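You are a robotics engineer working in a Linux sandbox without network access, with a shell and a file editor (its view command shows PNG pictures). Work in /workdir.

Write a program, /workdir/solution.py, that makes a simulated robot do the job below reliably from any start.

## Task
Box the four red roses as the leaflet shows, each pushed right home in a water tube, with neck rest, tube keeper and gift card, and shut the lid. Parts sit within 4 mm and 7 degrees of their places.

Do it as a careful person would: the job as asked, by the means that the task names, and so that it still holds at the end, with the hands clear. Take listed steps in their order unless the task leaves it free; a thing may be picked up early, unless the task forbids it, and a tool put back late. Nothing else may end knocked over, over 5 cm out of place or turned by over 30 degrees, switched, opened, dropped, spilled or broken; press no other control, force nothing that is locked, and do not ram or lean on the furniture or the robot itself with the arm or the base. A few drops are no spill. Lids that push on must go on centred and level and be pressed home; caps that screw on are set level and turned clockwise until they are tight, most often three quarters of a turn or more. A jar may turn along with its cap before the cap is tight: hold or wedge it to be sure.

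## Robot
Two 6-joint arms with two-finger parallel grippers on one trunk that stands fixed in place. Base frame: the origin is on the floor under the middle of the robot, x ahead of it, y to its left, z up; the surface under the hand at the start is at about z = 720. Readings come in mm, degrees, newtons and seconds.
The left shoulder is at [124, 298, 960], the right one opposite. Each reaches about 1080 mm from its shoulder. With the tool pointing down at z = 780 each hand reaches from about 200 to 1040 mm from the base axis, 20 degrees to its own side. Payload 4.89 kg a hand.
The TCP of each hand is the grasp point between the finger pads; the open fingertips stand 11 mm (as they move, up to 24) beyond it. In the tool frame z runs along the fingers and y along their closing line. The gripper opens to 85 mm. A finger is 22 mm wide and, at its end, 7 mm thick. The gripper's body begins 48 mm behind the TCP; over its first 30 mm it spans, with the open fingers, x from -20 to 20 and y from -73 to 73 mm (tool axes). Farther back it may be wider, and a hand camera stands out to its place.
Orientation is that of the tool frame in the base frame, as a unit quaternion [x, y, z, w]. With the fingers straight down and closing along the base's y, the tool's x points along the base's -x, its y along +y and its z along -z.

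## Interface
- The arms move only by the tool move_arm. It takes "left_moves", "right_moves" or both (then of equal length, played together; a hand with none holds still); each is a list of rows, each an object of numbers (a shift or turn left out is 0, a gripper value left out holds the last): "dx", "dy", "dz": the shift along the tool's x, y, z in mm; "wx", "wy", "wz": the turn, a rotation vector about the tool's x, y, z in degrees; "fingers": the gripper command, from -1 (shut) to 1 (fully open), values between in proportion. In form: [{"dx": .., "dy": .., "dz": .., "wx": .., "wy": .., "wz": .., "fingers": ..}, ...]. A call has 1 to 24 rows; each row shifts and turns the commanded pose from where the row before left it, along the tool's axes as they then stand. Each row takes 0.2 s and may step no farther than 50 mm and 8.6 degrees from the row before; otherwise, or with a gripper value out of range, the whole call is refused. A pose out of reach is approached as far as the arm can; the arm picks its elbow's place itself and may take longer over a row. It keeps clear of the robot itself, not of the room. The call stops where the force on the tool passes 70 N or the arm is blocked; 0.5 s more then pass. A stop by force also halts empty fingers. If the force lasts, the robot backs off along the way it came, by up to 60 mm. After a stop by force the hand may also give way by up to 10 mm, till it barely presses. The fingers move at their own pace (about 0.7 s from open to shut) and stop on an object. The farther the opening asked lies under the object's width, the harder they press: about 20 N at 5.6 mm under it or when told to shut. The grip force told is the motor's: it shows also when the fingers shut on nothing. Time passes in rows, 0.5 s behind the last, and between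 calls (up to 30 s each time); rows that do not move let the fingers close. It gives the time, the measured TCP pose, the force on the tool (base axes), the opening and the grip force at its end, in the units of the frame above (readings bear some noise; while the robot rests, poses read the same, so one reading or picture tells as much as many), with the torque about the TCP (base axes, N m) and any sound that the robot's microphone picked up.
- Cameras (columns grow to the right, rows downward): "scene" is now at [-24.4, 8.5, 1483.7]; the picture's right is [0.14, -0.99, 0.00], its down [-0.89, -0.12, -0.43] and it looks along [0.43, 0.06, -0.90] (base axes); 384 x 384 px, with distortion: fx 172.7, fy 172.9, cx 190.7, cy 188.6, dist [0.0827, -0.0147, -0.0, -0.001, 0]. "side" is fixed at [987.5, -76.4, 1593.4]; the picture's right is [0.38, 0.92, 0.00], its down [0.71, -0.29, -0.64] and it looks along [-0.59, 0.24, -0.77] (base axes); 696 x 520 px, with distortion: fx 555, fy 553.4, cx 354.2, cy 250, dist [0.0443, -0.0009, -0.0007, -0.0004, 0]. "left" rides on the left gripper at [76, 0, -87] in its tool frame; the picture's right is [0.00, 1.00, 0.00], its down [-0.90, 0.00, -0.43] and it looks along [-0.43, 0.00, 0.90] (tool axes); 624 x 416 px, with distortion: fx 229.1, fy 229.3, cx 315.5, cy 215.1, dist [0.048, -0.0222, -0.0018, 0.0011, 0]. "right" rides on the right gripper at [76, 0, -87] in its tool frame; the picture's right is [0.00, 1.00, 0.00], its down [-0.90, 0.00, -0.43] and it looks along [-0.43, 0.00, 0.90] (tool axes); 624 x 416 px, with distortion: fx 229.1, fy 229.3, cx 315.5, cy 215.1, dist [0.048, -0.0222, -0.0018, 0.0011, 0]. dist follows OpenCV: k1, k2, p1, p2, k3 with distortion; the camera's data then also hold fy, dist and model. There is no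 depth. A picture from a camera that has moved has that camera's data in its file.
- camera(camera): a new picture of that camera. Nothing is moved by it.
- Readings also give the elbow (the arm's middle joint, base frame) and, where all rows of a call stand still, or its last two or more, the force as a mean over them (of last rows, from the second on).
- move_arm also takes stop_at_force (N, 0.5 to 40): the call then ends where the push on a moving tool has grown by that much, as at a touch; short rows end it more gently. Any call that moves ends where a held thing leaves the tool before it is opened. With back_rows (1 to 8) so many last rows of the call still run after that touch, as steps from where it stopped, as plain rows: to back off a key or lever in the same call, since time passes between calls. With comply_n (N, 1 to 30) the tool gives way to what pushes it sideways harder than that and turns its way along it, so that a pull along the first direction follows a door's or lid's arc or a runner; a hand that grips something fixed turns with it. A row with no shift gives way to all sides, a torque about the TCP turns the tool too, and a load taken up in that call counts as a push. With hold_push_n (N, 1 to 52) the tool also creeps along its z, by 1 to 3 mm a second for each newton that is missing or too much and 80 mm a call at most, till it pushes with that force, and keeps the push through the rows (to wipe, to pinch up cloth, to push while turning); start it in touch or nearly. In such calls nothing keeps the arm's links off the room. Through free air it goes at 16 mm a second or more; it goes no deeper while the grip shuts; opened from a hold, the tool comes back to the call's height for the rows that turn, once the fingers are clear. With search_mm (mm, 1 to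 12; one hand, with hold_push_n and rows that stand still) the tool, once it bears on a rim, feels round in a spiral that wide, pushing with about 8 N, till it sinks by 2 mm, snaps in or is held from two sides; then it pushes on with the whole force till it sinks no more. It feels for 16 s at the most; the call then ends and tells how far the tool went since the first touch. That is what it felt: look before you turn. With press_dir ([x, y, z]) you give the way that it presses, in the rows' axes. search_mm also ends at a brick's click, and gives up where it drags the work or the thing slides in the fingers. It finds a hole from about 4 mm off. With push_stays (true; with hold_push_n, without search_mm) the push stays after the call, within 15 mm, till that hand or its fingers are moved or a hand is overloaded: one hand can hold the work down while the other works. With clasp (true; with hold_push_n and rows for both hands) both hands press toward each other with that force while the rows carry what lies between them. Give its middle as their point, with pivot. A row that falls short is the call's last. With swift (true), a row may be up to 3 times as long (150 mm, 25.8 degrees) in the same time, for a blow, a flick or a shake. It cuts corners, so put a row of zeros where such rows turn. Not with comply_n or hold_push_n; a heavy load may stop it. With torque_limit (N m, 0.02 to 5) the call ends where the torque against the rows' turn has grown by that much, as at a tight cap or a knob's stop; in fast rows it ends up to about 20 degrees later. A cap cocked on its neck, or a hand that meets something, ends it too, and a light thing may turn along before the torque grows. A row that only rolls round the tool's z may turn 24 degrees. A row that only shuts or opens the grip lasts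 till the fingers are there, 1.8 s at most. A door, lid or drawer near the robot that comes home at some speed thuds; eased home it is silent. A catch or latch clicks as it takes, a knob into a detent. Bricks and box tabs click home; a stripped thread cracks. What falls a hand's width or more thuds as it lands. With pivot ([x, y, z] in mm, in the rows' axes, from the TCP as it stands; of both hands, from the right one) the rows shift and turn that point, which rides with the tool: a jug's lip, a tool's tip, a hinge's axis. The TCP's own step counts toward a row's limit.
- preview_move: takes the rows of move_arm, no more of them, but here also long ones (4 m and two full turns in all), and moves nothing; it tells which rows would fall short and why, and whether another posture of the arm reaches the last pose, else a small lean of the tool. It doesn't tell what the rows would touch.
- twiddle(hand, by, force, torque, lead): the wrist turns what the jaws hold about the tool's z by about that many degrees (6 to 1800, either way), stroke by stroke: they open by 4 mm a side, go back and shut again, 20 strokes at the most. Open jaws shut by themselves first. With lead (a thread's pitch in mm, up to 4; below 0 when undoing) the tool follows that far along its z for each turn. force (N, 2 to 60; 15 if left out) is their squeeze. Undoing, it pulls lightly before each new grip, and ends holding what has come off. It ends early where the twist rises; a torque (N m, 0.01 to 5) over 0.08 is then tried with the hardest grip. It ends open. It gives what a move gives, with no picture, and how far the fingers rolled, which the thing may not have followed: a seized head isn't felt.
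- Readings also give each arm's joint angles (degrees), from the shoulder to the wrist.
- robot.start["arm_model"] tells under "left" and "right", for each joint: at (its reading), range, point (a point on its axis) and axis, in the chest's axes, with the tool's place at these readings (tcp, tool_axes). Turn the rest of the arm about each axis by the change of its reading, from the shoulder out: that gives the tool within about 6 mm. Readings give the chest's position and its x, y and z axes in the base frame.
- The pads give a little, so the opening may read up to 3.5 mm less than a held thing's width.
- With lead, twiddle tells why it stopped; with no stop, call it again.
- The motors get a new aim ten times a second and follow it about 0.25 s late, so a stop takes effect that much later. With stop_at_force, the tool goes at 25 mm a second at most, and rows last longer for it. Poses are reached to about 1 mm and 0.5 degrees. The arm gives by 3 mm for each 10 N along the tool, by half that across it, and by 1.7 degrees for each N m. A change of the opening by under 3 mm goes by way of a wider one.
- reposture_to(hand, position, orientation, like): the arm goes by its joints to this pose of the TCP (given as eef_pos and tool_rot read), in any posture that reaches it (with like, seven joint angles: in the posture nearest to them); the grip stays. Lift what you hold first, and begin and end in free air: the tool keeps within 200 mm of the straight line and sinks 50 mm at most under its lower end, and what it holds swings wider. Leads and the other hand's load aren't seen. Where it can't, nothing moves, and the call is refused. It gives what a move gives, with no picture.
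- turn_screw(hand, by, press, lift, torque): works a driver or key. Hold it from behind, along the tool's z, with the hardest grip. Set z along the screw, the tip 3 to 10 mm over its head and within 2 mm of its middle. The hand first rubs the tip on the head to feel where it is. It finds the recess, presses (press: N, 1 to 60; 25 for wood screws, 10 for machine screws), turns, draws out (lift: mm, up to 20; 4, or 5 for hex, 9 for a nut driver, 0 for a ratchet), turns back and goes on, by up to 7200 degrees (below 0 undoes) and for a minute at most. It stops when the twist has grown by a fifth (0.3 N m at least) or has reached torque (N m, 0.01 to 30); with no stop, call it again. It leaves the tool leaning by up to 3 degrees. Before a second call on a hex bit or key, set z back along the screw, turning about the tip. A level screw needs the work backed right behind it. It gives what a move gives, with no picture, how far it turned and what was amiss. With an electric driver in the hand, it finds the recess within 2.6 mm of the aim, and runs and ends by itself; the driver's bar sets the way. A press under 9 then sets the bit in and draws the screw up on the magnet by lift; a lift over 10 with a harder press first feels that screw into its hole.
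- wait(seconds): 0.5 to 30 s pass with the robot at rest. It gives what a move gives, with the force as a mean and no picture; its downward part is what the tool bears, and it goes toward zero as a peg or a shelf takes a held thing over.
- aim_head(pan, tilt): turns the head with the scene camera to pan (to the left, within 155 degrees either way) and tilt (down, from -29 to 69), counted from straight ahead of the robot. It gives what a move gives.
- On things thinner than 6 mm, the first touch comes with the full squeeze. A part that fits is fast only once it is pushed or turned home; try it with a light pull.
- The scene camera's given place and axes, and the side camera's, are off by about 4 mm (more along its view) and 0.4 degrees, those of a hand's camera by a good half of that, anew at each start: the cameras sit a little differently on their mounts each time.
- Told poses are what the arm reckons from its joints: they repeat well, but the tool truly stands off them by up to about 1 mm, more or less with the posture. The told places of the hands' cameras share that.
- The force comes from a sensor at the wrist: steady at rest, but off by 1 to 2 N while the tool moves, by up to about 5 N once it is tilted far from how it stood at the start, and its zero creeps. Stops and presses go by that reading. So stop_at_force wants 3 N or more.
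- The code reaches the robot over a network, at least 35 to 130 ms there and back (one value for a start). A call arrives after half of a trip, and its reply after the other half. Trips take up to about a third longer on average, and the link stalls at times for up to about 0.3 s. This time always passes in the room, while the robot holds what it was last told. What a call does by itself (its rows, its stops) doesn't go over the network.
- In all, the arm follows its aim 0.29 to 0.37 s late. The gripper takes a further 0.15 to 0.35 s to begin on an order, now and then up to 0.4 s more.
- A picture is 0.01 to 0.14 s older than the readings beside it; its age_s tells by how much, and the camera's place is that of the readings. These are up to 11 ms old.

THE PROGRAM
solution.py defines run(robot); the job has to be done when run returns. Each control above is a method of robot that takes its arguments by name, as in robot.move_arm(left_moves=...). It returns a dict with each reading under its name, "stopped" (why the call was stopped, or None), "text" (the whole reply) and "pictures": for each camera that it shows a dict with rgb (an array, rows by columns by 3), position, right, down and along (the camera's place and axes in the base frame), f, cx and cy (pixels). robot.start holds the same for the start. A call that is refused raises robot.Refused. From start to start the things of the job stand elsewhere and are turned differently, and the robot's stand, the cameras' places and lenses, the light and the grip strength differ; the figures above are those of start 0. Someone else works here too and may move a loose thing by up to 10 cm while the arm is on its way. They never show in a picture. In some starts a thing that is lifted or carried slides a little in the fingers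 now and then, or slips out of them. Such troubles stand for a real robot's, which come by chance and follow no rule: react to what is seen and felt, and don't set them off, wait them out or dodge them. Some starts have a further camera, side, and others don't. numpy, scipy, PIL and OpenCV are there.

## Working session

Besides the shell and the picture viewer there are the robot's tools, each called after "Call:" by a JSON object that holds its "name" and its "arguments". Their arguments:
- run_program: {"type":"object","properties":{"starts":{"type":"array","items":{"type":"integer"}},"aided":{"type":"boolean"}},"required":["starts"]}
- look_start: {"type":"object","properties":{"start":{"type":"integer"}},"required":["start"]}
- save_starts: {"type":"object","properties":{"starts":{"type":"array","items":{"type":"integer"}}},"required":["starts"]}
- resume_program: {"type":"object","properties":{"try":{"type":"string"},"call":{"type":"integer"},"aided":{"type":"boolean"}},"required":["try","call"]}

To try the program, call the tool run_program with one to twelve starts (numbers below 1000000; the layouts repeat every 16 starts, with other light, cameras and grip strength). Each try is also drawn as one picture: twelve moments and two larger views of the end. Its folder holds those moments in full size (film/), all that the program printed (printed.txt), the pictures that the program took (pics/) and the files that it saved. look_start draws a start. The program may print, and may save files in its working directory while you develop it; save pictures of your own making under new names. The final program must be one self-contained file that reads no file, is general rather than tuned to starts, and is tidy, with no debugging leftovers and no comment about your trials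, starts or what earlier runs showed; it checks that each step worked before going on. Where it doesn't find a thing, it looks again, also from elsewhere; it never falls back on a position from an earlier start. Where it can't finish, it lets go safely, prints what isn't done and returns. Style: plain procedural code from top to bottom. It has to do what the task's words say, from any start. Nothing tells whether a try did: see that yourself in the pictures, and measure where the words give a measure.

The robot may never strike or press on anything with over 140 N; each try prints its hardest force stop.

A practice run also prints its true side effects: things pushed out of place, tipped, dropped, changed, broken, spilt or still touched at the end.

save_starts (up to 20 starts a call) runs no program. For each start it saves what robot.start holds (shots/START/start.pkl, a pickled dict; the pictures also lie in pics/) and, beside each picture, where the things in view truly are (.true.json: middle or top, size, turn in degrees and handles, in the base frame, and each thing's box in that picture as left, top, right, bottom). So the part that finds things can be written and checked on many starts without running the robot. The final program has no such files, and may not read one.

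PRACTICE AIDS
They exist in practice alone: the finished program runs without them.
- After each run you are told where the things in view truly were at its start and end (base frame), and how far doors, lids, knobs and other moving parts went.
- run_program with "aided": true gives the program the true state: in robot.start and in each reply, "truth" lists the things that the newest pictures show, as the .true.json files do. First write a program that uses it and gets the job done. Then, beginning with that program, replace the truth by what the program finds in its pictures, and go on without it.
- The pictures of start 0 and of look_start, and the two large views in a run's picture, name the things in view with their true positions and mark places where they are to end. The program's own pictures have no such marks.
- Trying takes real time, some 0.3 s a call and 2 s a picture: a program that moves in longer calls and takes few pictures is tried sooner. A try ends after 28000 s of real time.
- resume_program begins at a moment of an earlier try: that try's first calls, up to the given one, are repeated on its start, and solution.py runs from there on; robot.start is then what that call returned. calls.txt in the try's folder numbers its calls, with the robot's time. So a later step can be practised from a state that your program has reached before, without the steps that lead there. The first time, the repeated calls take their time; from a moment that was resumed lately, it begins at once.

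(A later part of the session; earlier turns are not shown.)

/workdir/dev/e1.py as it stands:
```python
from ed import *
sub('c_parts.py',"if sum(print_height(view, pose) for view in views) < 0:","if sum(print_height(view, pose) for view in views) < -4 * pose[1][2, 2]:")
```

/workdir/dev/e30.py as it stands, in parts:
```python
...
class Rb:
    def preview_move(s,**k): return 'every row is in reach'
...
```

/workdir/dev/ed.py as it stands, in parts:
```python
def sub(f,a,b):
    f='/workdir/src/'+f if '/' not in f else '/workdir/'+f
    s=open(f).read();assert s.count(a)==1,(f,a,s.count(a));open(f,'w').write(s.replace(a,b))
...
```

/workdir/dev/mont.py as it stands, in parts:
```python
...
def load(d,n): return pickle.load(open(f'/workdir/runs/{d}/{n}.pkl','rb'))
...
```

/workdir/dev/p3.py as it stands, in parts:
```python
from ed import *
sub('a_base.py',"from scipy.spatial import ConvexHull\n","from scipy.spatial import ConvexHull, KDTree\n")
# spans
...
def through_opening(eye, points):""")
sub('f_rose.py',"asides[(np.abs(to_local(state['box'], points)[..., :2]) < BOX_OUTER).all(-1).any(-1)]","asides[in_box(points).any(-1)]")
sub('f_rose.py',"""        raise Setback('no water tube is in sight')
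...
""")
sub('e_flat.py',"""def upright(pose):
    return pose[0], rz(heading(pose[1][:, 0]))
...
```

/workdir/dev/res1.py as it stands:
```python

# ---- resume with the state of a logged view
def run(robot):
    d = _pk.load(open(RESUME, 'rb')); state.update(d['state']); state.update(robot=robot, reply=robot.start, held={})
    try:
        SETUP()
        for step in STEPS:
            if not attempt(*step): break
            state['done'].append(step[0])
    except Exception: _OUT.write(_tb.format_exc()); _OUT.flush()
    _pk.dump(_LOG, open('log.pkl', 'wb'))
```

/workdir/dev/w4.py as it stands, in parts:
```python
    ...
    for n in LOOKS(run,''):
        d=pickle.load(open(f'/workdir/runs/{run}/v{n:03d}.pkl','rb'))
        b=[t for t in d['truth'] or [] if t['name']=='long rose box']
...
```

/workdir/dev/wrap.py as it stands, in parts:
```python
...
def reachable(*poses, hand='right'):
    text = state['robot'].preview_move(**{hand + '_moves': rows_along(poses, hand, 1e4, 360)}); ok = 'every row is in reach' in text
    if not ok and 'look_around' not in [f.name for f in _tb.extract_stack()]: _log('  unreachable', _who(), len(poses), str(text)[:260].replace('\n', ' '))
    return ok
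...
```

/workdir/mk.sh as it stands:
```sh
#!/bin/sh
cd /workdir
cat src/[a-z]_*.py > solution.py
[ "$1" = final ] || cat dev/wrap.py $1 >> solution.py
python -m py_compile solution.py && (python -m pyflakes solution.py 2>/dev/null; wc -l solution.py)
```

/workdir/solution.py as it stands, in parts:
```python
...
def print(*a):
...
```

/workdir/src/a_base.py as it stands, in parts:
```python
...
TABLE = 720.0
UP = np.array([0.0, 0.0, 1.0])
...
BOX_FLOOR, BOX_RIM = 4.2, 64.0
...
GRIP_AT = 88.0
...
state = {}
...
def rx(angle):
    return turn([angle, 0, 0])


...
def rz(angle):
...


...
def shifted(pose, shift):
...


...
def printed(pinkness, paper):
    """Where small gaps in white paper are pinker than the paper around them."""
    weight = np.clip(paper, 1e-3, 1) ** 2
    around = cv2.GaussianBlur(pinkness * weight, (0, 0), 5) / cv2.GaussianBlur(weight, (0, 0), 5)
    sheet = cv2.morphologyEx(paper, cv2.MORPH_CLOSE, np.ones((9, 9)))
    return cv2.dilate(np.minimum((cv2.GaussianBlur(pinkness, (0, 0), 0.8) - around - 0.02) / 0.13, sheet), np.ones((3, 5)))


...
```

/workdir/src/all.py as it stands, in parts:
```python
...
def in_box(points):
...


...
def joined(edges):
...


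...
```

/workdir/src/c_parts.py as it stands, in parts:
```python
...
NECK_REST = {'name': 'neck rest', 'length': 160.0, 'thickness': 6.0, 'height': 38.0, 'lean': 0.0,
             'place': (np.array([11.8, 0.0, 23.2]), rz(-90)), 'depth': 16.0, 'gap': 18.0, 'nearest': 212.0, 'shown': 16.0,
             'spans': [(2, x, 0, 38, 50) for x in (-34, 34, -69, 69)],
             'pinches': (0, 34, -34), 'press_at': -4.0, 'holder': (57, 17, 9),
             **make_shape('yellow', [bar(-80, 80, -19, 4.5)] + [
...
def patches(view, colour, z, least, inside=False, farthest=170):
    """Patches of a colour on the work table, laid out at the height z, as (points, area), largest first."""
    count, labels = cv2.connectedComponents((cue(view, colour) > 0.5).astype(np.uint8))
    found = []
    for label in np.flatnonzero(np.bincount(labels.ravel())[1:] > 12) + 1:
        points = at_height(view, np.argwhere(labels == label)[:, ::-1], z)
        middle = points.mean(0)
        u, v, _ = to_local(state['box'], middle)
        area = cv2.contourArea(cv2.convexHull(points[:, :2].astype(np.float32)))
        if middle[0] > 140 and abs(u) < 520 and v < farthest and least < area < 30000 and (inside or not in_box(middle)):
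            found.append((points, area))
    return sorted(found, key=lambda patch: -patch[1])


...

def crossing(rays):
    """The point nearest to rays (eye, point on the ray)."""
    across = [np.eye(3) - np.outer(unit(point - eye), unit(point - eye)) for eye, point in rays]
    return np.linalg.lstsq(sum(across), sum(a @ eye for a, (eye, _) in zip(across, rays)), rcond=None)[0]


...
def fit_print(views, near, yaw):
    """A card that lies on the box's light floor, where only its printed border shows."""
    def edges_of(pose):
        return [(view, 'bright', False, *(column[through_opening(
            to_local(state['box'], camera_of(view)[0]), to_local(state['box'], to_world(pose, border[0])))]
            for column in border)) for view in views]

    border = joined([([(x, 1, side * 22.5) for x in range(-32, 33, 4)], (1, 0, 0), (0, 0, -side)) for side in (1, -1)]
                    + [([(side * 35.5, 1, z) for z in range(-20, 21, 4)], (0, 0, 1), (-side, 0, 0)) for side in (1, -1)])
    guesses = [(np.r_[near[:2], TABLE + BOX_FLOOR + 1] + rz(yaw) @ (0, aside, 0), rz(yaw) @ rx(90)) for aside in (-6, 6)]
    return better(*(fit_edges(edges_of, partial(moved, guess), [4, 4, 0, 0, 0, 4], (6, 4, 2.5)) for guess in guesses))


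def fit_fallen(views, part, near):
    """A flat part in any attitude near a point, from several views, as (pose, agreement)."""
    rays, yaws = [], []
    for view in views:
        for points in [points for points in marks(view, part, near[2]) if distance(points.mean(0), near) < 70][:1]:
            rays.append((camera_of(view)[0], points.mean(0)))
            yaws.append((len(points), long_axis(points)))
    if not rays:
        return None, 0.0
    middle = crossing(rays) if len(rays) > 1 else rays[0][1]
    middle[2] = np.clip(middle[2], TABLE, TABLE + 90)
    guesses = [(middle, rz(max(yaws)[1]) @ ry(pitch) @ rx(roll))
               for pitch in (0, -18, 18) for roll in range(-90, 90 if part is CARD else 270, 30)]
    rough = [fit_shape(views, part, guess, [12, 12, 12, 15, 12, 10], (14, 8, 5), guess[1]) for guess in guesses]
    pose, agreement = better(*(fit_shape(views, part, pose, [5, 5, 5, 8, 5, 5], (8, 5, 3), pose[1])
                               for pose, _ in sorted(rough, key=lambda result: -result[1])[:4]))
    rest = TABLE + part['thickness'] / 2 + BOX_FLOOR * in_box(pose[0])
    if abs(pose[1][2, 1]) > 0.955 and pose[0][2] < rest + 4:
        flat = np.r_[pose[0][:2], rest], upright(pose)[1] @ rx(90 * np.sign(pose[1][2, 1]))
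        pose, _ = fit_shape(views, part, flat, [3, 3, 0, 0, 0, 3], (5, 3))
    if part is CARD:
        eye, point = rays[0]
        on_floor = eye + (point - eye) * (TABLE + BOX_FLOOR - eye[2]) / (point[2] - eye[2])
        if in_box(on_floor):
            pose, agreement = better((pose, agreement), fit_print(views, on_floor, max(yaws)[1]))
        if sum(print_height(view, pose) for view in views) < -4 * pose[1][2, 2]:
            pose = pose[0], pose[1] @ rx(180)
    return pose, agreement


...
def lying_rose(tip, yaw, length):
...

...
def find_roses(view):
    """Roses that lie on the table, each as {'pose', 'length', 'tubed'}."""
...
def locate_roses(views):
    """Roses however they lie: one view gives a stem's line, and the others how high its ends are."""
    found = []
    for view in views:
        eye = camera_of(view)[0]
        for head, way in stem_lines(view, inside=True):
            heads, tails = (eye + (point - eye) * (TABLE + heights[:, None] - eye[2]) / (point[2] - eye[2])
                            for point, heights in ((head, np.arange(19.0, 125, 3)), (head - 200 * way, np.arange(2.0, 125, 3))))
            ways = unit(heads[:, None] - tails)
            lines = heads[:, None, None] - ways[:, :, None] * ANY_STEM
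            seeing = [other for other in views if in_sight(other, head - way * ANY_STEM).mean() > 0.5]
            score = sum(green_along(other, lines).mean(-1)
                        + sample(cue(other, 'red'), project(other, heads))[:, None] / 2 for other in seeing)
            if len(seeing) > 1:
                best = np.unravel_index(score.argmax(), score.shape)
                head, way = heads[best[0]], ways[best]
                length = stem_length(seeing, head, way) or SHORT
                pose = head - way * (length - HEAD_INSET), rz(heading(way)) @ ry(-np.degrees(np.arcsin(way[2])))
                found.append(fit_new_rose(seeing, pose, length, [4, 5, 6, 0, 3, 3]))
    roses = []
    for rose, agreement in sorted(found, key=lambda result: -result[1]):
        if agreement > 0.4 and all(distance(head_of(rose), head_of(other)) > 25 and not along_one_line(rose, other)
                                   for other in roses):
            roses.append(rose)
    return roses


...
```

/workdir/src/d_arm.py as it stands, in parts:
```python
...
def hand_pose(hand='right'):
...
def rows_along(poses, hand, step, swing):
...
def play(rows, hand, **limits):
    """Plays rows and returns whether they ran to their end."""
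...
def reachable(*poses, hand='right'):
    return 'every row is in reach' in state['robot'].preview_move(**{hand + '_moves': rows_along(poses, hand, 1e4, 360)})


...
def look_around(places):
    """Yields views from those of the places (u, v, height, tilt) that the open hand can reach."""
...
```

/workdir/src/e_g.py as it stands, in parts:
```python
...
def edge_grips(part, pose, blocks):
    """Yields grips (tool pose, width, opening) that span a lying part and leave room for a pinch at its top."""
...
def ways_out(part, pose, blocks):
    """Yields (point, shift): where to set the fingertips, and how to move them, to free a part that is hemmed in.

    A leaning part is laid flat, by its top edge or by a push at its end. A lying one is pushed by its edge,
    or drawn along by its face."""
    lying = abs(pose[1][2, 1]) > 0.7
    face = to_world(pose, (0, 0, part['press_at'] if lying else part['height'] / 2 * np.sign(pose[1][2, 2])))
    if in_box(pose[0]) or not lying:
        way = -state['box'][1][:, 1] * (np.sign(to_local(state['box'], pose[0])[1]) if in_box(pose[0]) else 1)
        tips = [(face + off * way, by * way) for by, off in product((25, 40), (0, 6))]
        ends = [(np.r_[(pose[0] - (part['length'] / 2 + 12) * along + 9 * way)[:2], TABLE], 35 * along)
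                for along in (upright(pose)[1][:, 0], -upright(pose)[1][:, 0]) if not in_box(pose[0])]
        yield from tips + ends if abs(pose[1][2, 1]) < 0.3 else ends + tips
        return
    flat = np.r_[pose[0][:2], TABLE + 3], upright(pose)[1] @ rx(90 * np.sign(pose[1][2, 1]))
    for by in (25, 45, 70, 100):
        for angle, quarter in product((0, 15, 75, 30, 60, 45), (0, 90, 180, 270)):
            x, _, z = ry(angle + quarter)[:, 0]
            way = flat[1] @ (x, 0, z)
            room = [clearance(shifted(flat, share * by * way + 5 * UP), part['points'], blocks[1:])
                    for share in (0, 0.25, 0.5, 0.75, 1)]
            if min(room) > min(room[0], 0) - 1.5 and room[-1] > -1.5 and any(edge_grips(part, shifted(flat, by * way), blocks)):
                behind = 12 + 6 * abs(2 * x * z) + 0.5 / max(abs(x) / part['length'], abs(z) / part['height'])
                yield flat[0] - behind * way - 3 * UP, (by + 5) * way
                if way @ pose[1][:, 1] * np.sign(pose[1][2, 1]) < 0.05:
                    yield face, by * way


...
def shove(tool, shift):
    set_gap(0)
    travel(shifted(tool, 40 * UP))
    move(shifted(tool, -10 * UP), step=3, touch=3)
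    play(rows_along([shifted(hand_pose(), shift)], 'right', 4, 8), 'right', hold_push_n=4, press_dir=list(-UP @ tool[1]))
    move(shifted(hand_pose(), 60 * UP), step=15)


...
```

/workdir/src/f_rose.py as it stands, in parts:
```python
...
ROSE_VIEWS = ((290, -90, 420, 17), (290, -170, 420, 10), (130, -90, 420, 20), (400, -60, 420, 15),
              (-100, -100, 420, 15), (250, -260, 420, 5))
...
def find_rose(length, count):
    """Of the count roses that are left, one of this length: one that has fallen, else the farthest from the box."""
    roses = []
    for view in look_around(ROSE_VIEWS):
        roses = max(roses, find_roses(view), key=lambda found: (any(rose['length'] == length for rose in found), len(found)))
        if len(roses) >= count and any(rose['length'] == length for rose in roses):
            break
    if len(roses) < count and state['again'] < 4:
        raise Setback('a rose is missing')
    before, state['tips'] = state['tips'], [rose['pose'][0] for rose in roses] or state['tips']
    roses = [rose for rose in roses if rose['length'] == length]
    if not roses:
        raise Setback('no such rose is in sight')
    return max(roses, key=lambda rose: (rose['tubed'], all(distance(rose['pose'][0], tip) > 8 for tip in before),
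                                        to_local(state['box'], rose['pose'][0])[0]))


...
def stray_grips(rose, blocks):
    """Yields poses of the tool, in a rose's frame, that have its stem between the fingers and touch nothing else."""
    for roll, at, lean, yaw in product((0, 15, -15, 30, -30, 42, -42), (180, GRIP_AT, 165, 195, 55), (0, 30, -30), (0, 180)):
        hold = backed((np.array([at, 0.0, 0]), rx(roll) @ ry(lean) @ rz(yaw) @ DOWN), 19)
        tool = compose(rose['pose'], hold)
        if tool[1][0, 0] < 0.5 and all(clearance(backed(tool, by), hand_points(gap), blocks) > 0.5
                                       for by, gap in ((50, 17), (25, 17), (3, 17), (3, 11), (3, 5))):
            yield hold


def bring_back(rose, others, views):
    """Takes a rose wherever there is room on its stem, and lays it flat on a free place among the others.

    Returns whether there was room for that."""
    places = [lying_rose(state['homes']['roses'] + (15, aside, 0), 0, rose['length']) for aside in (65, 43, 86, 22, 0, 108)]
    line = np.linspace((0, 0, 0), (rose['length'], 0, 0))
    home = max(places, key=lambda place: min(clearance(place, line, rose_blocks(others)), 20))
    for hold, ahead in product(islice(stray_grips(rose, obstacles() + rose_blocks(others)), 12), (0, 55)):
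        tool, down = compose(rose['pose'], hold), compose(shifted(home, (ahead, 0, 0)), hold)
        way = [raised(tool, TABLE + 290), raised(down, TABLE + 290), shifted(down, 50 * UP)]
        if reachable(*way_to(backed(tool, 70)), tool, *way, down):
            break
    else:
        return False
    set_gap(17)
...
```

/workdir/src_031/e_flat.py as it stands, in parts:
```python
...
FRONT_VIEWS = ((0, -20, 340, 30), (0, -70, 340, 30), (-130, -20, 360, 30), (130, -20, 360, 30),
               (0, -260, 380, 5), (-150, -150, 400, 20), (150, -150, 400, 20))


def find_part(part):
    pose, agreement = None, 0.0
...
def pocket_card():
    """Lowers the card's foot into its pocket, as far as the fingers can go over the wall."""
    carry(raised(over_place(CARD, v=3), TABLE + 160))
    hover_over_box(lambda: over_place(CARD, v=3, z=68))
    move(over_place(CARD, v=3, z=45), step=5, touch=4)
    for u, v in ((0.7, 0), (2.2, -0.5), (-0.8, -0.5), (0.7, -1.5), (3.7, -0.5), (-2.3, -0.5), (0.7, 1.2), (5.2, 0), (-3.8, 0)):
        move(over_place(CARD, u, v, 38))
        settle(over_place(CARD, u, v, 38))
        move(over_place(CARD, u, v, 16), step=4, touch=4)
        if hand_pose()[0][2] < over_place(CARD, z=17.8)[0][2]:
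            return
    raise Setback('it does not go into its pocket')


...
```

```bash
cd /workdir/dev && python - <<'E'
from ed import *
sub('a_base.py',"""    return cv2.dilate(np.minimum((cv2.GaussianBlur(pinkness, (0, 0), 0.8) - around - 0.02) / 0.13, sheet), np.ones((3, 5)))
""","""    contrast = cv2.GaussianBlur(pinkness, (0, 0), 0.8) - around
    return cv2.dilate(np.minimum((contrast - 0.02) / 0.13, sheet), np.ones((3, 5)))
""")
sub('c_parts.py',"""rz(-90)), 'depth': 16.0, 'gap': 18.0, 'nearest': 212.0, 'shown': 16.0,
             'spans': [(2, x, 0, 38, 50)""","""rz(-90)), 'depth': 16.0, 'gap': 18.0, 'nearest': 212.0,
             'shown': 16.0, 'spans': [(2, x, 0, 38, 50)""")
sub('c_parts.py',"""'nearest': 212.0, 'shown': 16.0,
          'spans': [(0, x, -14, 16, 27) for x in (0, -34, 34)] + [(2, x, 0, 54, 66) for x in (-34, 34, -69, 69)],
          'pinches'""","""'nearest': 212.0,
          'spans': [(0, x, -14, 16, 27) for x in (0, -34, 34)] + [(2, x, 0, 54, 66) for x in (-34, 34, -69, 69)],
          'shown': 16.0, 'pinches'""")
sub('c_parts.py',"""        if middle[0] > 140 and abs(u) < 520 and v < farthest and least < area < 30000 and (inside or not in_box(middle)):
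""","""        in_range = middle[0] > 140 and abs(u) < 520 and v < farthest
        if in_range and least < area < 30000 and (inside or not in_box(middle)):
""")
sub('c_parts.py',"""    border = joined([([(x, 1, side * 22.5) for x in range(-32, 33, 4)], (1, 0, 0), (0, 0, -side)) for side in (1, -1)]
                    + [([(side * 35.5, 1, z) for z in range(-20, 21, 4)], (0, 0, 1), (-side, 0, 0)) for side in (1, -1)])
    guesses = [(np.r_[near[:2], TABLE + BOX_FLOOR + 1] + rz(yaw) @ (0, aside, 0), rz(yaw) @ rx(90)) for aside in (-6, 6)]
""","""    sides = [([(x, 1, side * 22.5) for x in range(-32, 33, 4)], (1, 0, 0), (0, 0, -side)) for side in (1, -1)]
    ends = [([(side * 35.5, 1, z) for z in range(-20, 21, 4)], (0, 0, 1), (-side, 0, 0)) for side in (1, -1)]
    border, middle = joined(sides + ends), np.r_[near[:2], TABLE + BOX_FLOOR + 1]
    guesses = [(middle + rz(yaw) @ (0, aside, 0), rz(yaw) @ rx(90)) for aside in (-6, 6)]
""")
sub('c_parts.py',"""            heads, tails = (eye + (point - eye) * (TABLE + heights[:, None] - eye[2]) / (point[2] - eye[2])
                            for point, heights in ((head, np.arange(19.0, 125, 3)), (head - 200 * way, np.arange(2.0, 125, 3))))
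""","""            heads = on_ray(eye, head, TABLE + np.arange(19.0, 125, 3)[:, None])
            tails = on_ray(eye, head - 200 * way, TABLE + np.arange(2.0, 125, 3)[:, None])
""")
sub('c_parts.py',"""        eye, point = rays[0]
        on_floor = eye + (point - eye) * (TABLE + BOX_FLOOR - eye[2]) / (point[2] - eye[2])
""","""        on_floor = on_ray(*rays[0], TABLE + BOX_FLOOR)
""")
sub('c_parts.py',"""def crossing(rays):
""","""def on_ray(eye, point, z):
    \"\"\"Where the ray from an eye through a point is at the height z.\"\"\"
    return eye + (point - eye) * (z - eye[2]) / (point[2] - eye[2])


def crossing(rays):
""")
sub('d_arm.py',"""    return 'every row is in reach' in state['robot'].preview_move(**{hand + '_moves': rows_along(poses, hand, 1e4, 360)})
""","""    preview = state['robot'].preview_move(**{hand + '_moves': rows_along(poses, hand, 1e4, 360)})
    return 'every row is in reach' in preview['text']
""")
sub('e_flat.py',"""    for u, v in ((0.7, 0), (2.2, -0.5), (-0.8, -0.5), (0.7, -1.5), (3.7, -0.5), (-2.3, -0.5), (0.7, 1.2), (5.2, 0), (-3.8, 0)):
""","""    for u, v in POCKET_AIMS:
""")
sub('e_flat.py',"""(150, -150, 400, 20))
""","""(150, -150, 400, 20))
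POCKET_AIMS = ((0.7, 0), (2.2, -0.5), (-0.8, -0.5), (0.7, -1.5), (3.7, -0.5), (-2.3, -0.5), (0.7, 1.2), (5.2, 0),
               (-3.8, 0))
""")
sub('e_g.py',"""            if min(room) > min(room[0], 0) - 1.5 and room[-1] > -1.5 and any(edge_grips(part, shifted(flat, by * way), blocks)):
""","""            free = min(room) > min(room[0], 0) - 1.5 and room[-1] > -1.5
            if free and any(edge_grips(part, shifted(flat, by * way), blocks)):
""")
sub('e_g.py',"""    play(rows_along([shifted(hand_pose(), shift)], 'right', 4, 8), 'right', hold_push_n=4, press_dir=list(-UP @ tool[1]))
""","""    rows = rows_along([shifted(hand_pose(), shift)], 'right', 4, 8)
    play(rows, 'right', hold_push_n=4, press_dir=list(-UP @ tool[1]))
""")
sub('f_rose.py',"""    roses = []
    for view in look_around(ROSE_VIEWS):
        roses = max(roses, find_roses(view), key=lambda found: (any(rose['length'] == length for rose in found), len(found)))
        if len(roses) >= count and any(rose['length'] == length for rose in roses):
            break
""","""    def worth(found):
        return any(rose['length'] == length for rose in found), len(found)

    roses = []
    for view in look_around(ROSE_VIEWS):
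        roses = max(roses, find_roses(view), key=worth)
        if worth(roses) >= (True, count):
            break
""")
sub('f_rose.py',"""    for roll, at, lean, yaw in product((0, 15, -15, 30, -30, 42, -42), (180, GRIP_AT, 165, 195, 55), (0, 30, -30), (0, 180)):
""","""    rolls, places = (0, 15, -15, 30, -30, 42, -42), (180, GRIP_AT, 165, 195, 55)
    for roll, at, lean, yaw in product(rolls, places, (0, 30, -30), (0, 180)):
""")
sub('f_rose.py',"""    places = [lying_rose(state['homes']['roses'] + (15, aside, 0), 0, rose['length']) for aside in (65, 43, 86, 22, 0, 108)]
""","""    places = [lying_rose(state['homes']['roses'] + (15, aside, 0), 0, rose['length'])
              for aside in (65, 43, 86, 22, 0, 108)]
""")
sub('dev/wrap.py',"ok = 'every row is in reach' in text","ok = 'every row is in reach' in text['text']")
E
cat > mkres.py <<'E'
import sys,pickle
run,n,tail=sys.argv[1],int(sys.argv[2]),sys.argv[3]
d=pickle.load(open(f'/workdir/runs/{run}/v{n:03d}.pkl','rb'));d['state'].setdefault('missed',[])
s=open('/workdir/dev/res1.py').read().replace("_pk.load(open(RESUME, 'rb'))","_pk.loads(%r)"%pickle.dumps({'state':d['state']}))
open('/workdir/dev/x.py','w').write(s+'\n'+tail+'\n')
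E
python mkres.py 036_start8075 58 "
def SETUP(): let_go()
def _first(lane):
    if not state['again']: raise Setback('slipped')
    box_rose(lane)
STEPS = [('rose 4', _first, 3), ('tube keeper', box_part, KEEPER), ('lid', shut_lid)]"; cd ..; ./mk.sh dev/x.py; awk 'length>120{print FILENAME": "FNR": "length}' src/[a-z]_*.py
```

```text
1898 solution.py
```

Call:
{"name": "resume_program", "arguments": {"try": "036_start8075", "call": 386, "aided": true}}

```text
start 8075: the program ran to its end; ended at 1090 s after 315 calls; force stops 0; side effects: none; picture: runs/038_start8075/film.png
truly, at the start (base frame, mm): long rose box middle [510.0, 18.0, 752.0], turned -90.0 degrees; neck rest middle [337.0, 132.0, 745.0], turned -96.0 degrees; tube keeper middle [373.0, 128.0, 753.0], turned -96.0 degrees; gift card middle [339.0, -116.0, 753.0], turned -117.0 degrees; water tube middle [426.0, 265.0, 766.0], turned -94.0 degrees; water tube middle [472.0, 262.0, 766.0], turned -94.0 degrees; water tube middle [518.0, 259.0, 766.0], turned -94.0 degrees; water tube middle [563.0, 255.0, 766.0], turned -94.0 degrees; long red rose middle [482.0, -214.0, 733.0], turned 0.0 degrees; short red rose middle [447.0, -257.0, 734.0], turned 0.0 degrees; long red rose middle [482.0, -300.0, 733.0], turned 0.0 degrees; short red rose middle [446.0, -343.0, 734.0], turned 0.0 degrees; rose box lid middle [627.0, 18.0, 863.0], turned to 112.0 degrees (shut 0.0, open 112.0); tube rack middle [495.0, 260.0, 738.0], turned -94.0 degrees; rose box leaflet middle [754.0, 73.0, 853.0], turned -86.0 degrees; card holder middle [342.0, -118.0, 728.0], turned -117.0 degrees
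truly, at the end (base frame, mm): long rose box middle [510.0, 18.0, 752.0], turned -90.0 degrees; neck rest middle [511.0, 6.0, 743.0], turned -180.0 degrees; tube keeper middle [509.0, 163.0, 751.0], turned -180.0 degrees; gift card middle [431.0, 59.0, 751.0], turned -90.0 degrees; water tube middle [562.0, 154.0, 750.0], turned -180.0 degrees; water tube middle [528.0, 156.0, 752.0], turned -180.0 degrees; water tube middle [493.0, 155.0, 750.0], turned -179.0 degrees; water tube middle [459.0, 154.0, 752.0], turned -179.0 degrees; long red rose middle [459.0, 14.0, 750.0], turned 177.0 degrees; short red rose middle [494.0, 49.0, 750.0], turned 96.0 degrees; long red rose middle [527.0, 16.0, 750.0], turned 67.0 degrees; short red rose middle [562.0, 49.0, 750.0], turned 0.0 degrees; rose box lid middle [509.0, 18.0, 786.0], turned to -0.0 degrees (shut 0.0, open 112.0); slotted block middle [355.0, 130.0, 729.0], turned -96.0 degrees; card holder middle [342.0, -117.0, 728.0], turned -116.0 degrees; tube rack middle [496.0, 261.0, 738.0], turned -94.0 degrees
truly, parts that move: rose box lid turns from 0 (shut) to 112 (open) degrees: 112 at the start, -0 to 112 on the way, -0 at the end
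574 rose 4: slipped.
667 rose 4: the fingers met something.
761 rose 4: it slipped out of the fingers.
838 rose 4: it has slid in the fingers.
840 The right hand could not be cleared: it slipped out of the fingers.
```

```bash
cd /workdir && ./mk.sh final && cat > dev/unused.py <<'E'
import ast,re,collections
src=open('/workdir/solution.py').read();t=ast.parse(src)
loads=collections.Counter(n.id for n in ast.walk(t) if isinstance(n,ast.Name) and isinstance(n.ctx,ast.Load))
top=[]
for n in t.body:
    if isinstance(n,(ast.FunctionDef,ast.ClassDef)): top.append(n.name)
    elif isinstance(n,ast.Assign): top+=[x.id for g in n.targets for x in ast.walk(g) if isinstance(x,ast.Name)]
    elif isinstance(n,(ast.Import,ast.ImportFrom)): top+=[a.asname or a.name for a in n.names]
print('unused top:',[x for x in top if not loads[x] and x!='run'],'dups:',[x for x,c in collections.Counter(top).items() if c>1])
import builtins
for f in t.body:
    if isinstance(f,ast.FunctionDef):
        L={n.id for n in ast.walk(f) if isinstance(n,ast.Name) and isinstance(n.ctx,ast.Load)}
        S={n.id for n in ast.walk(f) if isinstance(n,ast.Name) and isinstance(n.ctx,ast.Store)}|{a.arg for a in ast.walk(f) if isinstance(a,ast.arg)}|{n.name for n in ast.walk(f) if isinstance(n,(ast.FunctionDef,ast.ExceptHandler)) and n is not f and n.name}
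        if S-L-{'_'}: print(f.name,'unused',S-L-{'_'})
        und=L-S-set(top)-set(dir(builtins))
        if und: print(f.name,'UNDEFINED',und)
        if S&set(top): print(f.name,'shadows',S&set(top))
print(re.findall(r'#[^\n-]+',src))
E
python dev/unused.py; rm -rf src_037; cp -r src src_037
```

```text
1807 solution.py
unused top: [] dups: []
through_opening shadows {'crossing'}
box_edges shadows {'run'}
outline_edges shadows {'crossing'}
patches unused {'count'}
moved_at_grip shadows {'grip'}
['# ', '# ', '# A colour spreads towards the darker side, so the edge itself is then taken from the light.', '# ', '# ', "# A flat part's frame has its origin in its middle, x along it and z up; a card's print faces y.", '# Its spans are grips from edge to edge, each as (closing axis, x, z, width, opening beforehand).', "# A rose's frame has its origin at the cut end and x towards the head; a tube's is that of the rose it holds.", '# How far behind the middle of its head any rose has stem, and only a long one.', '# ', '# The fingers are empty and have only come off something that they bore on.', '# ', '# The wide search can catch the edge of something beside the box, so it has to fit clearly better.', '# ', '# Lengthwise the earlier view of its face is the better one. A leaning card comes upright over its foot.', '# ', '# ', '# The pads bring the stem into their middle.', "# The rose is kept clear of the stand and the leaflet, and brought in from the table's edge before it is raised.", '# ', '# ', "# Close to the robot's body the hand can only rise by going forward."]
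```

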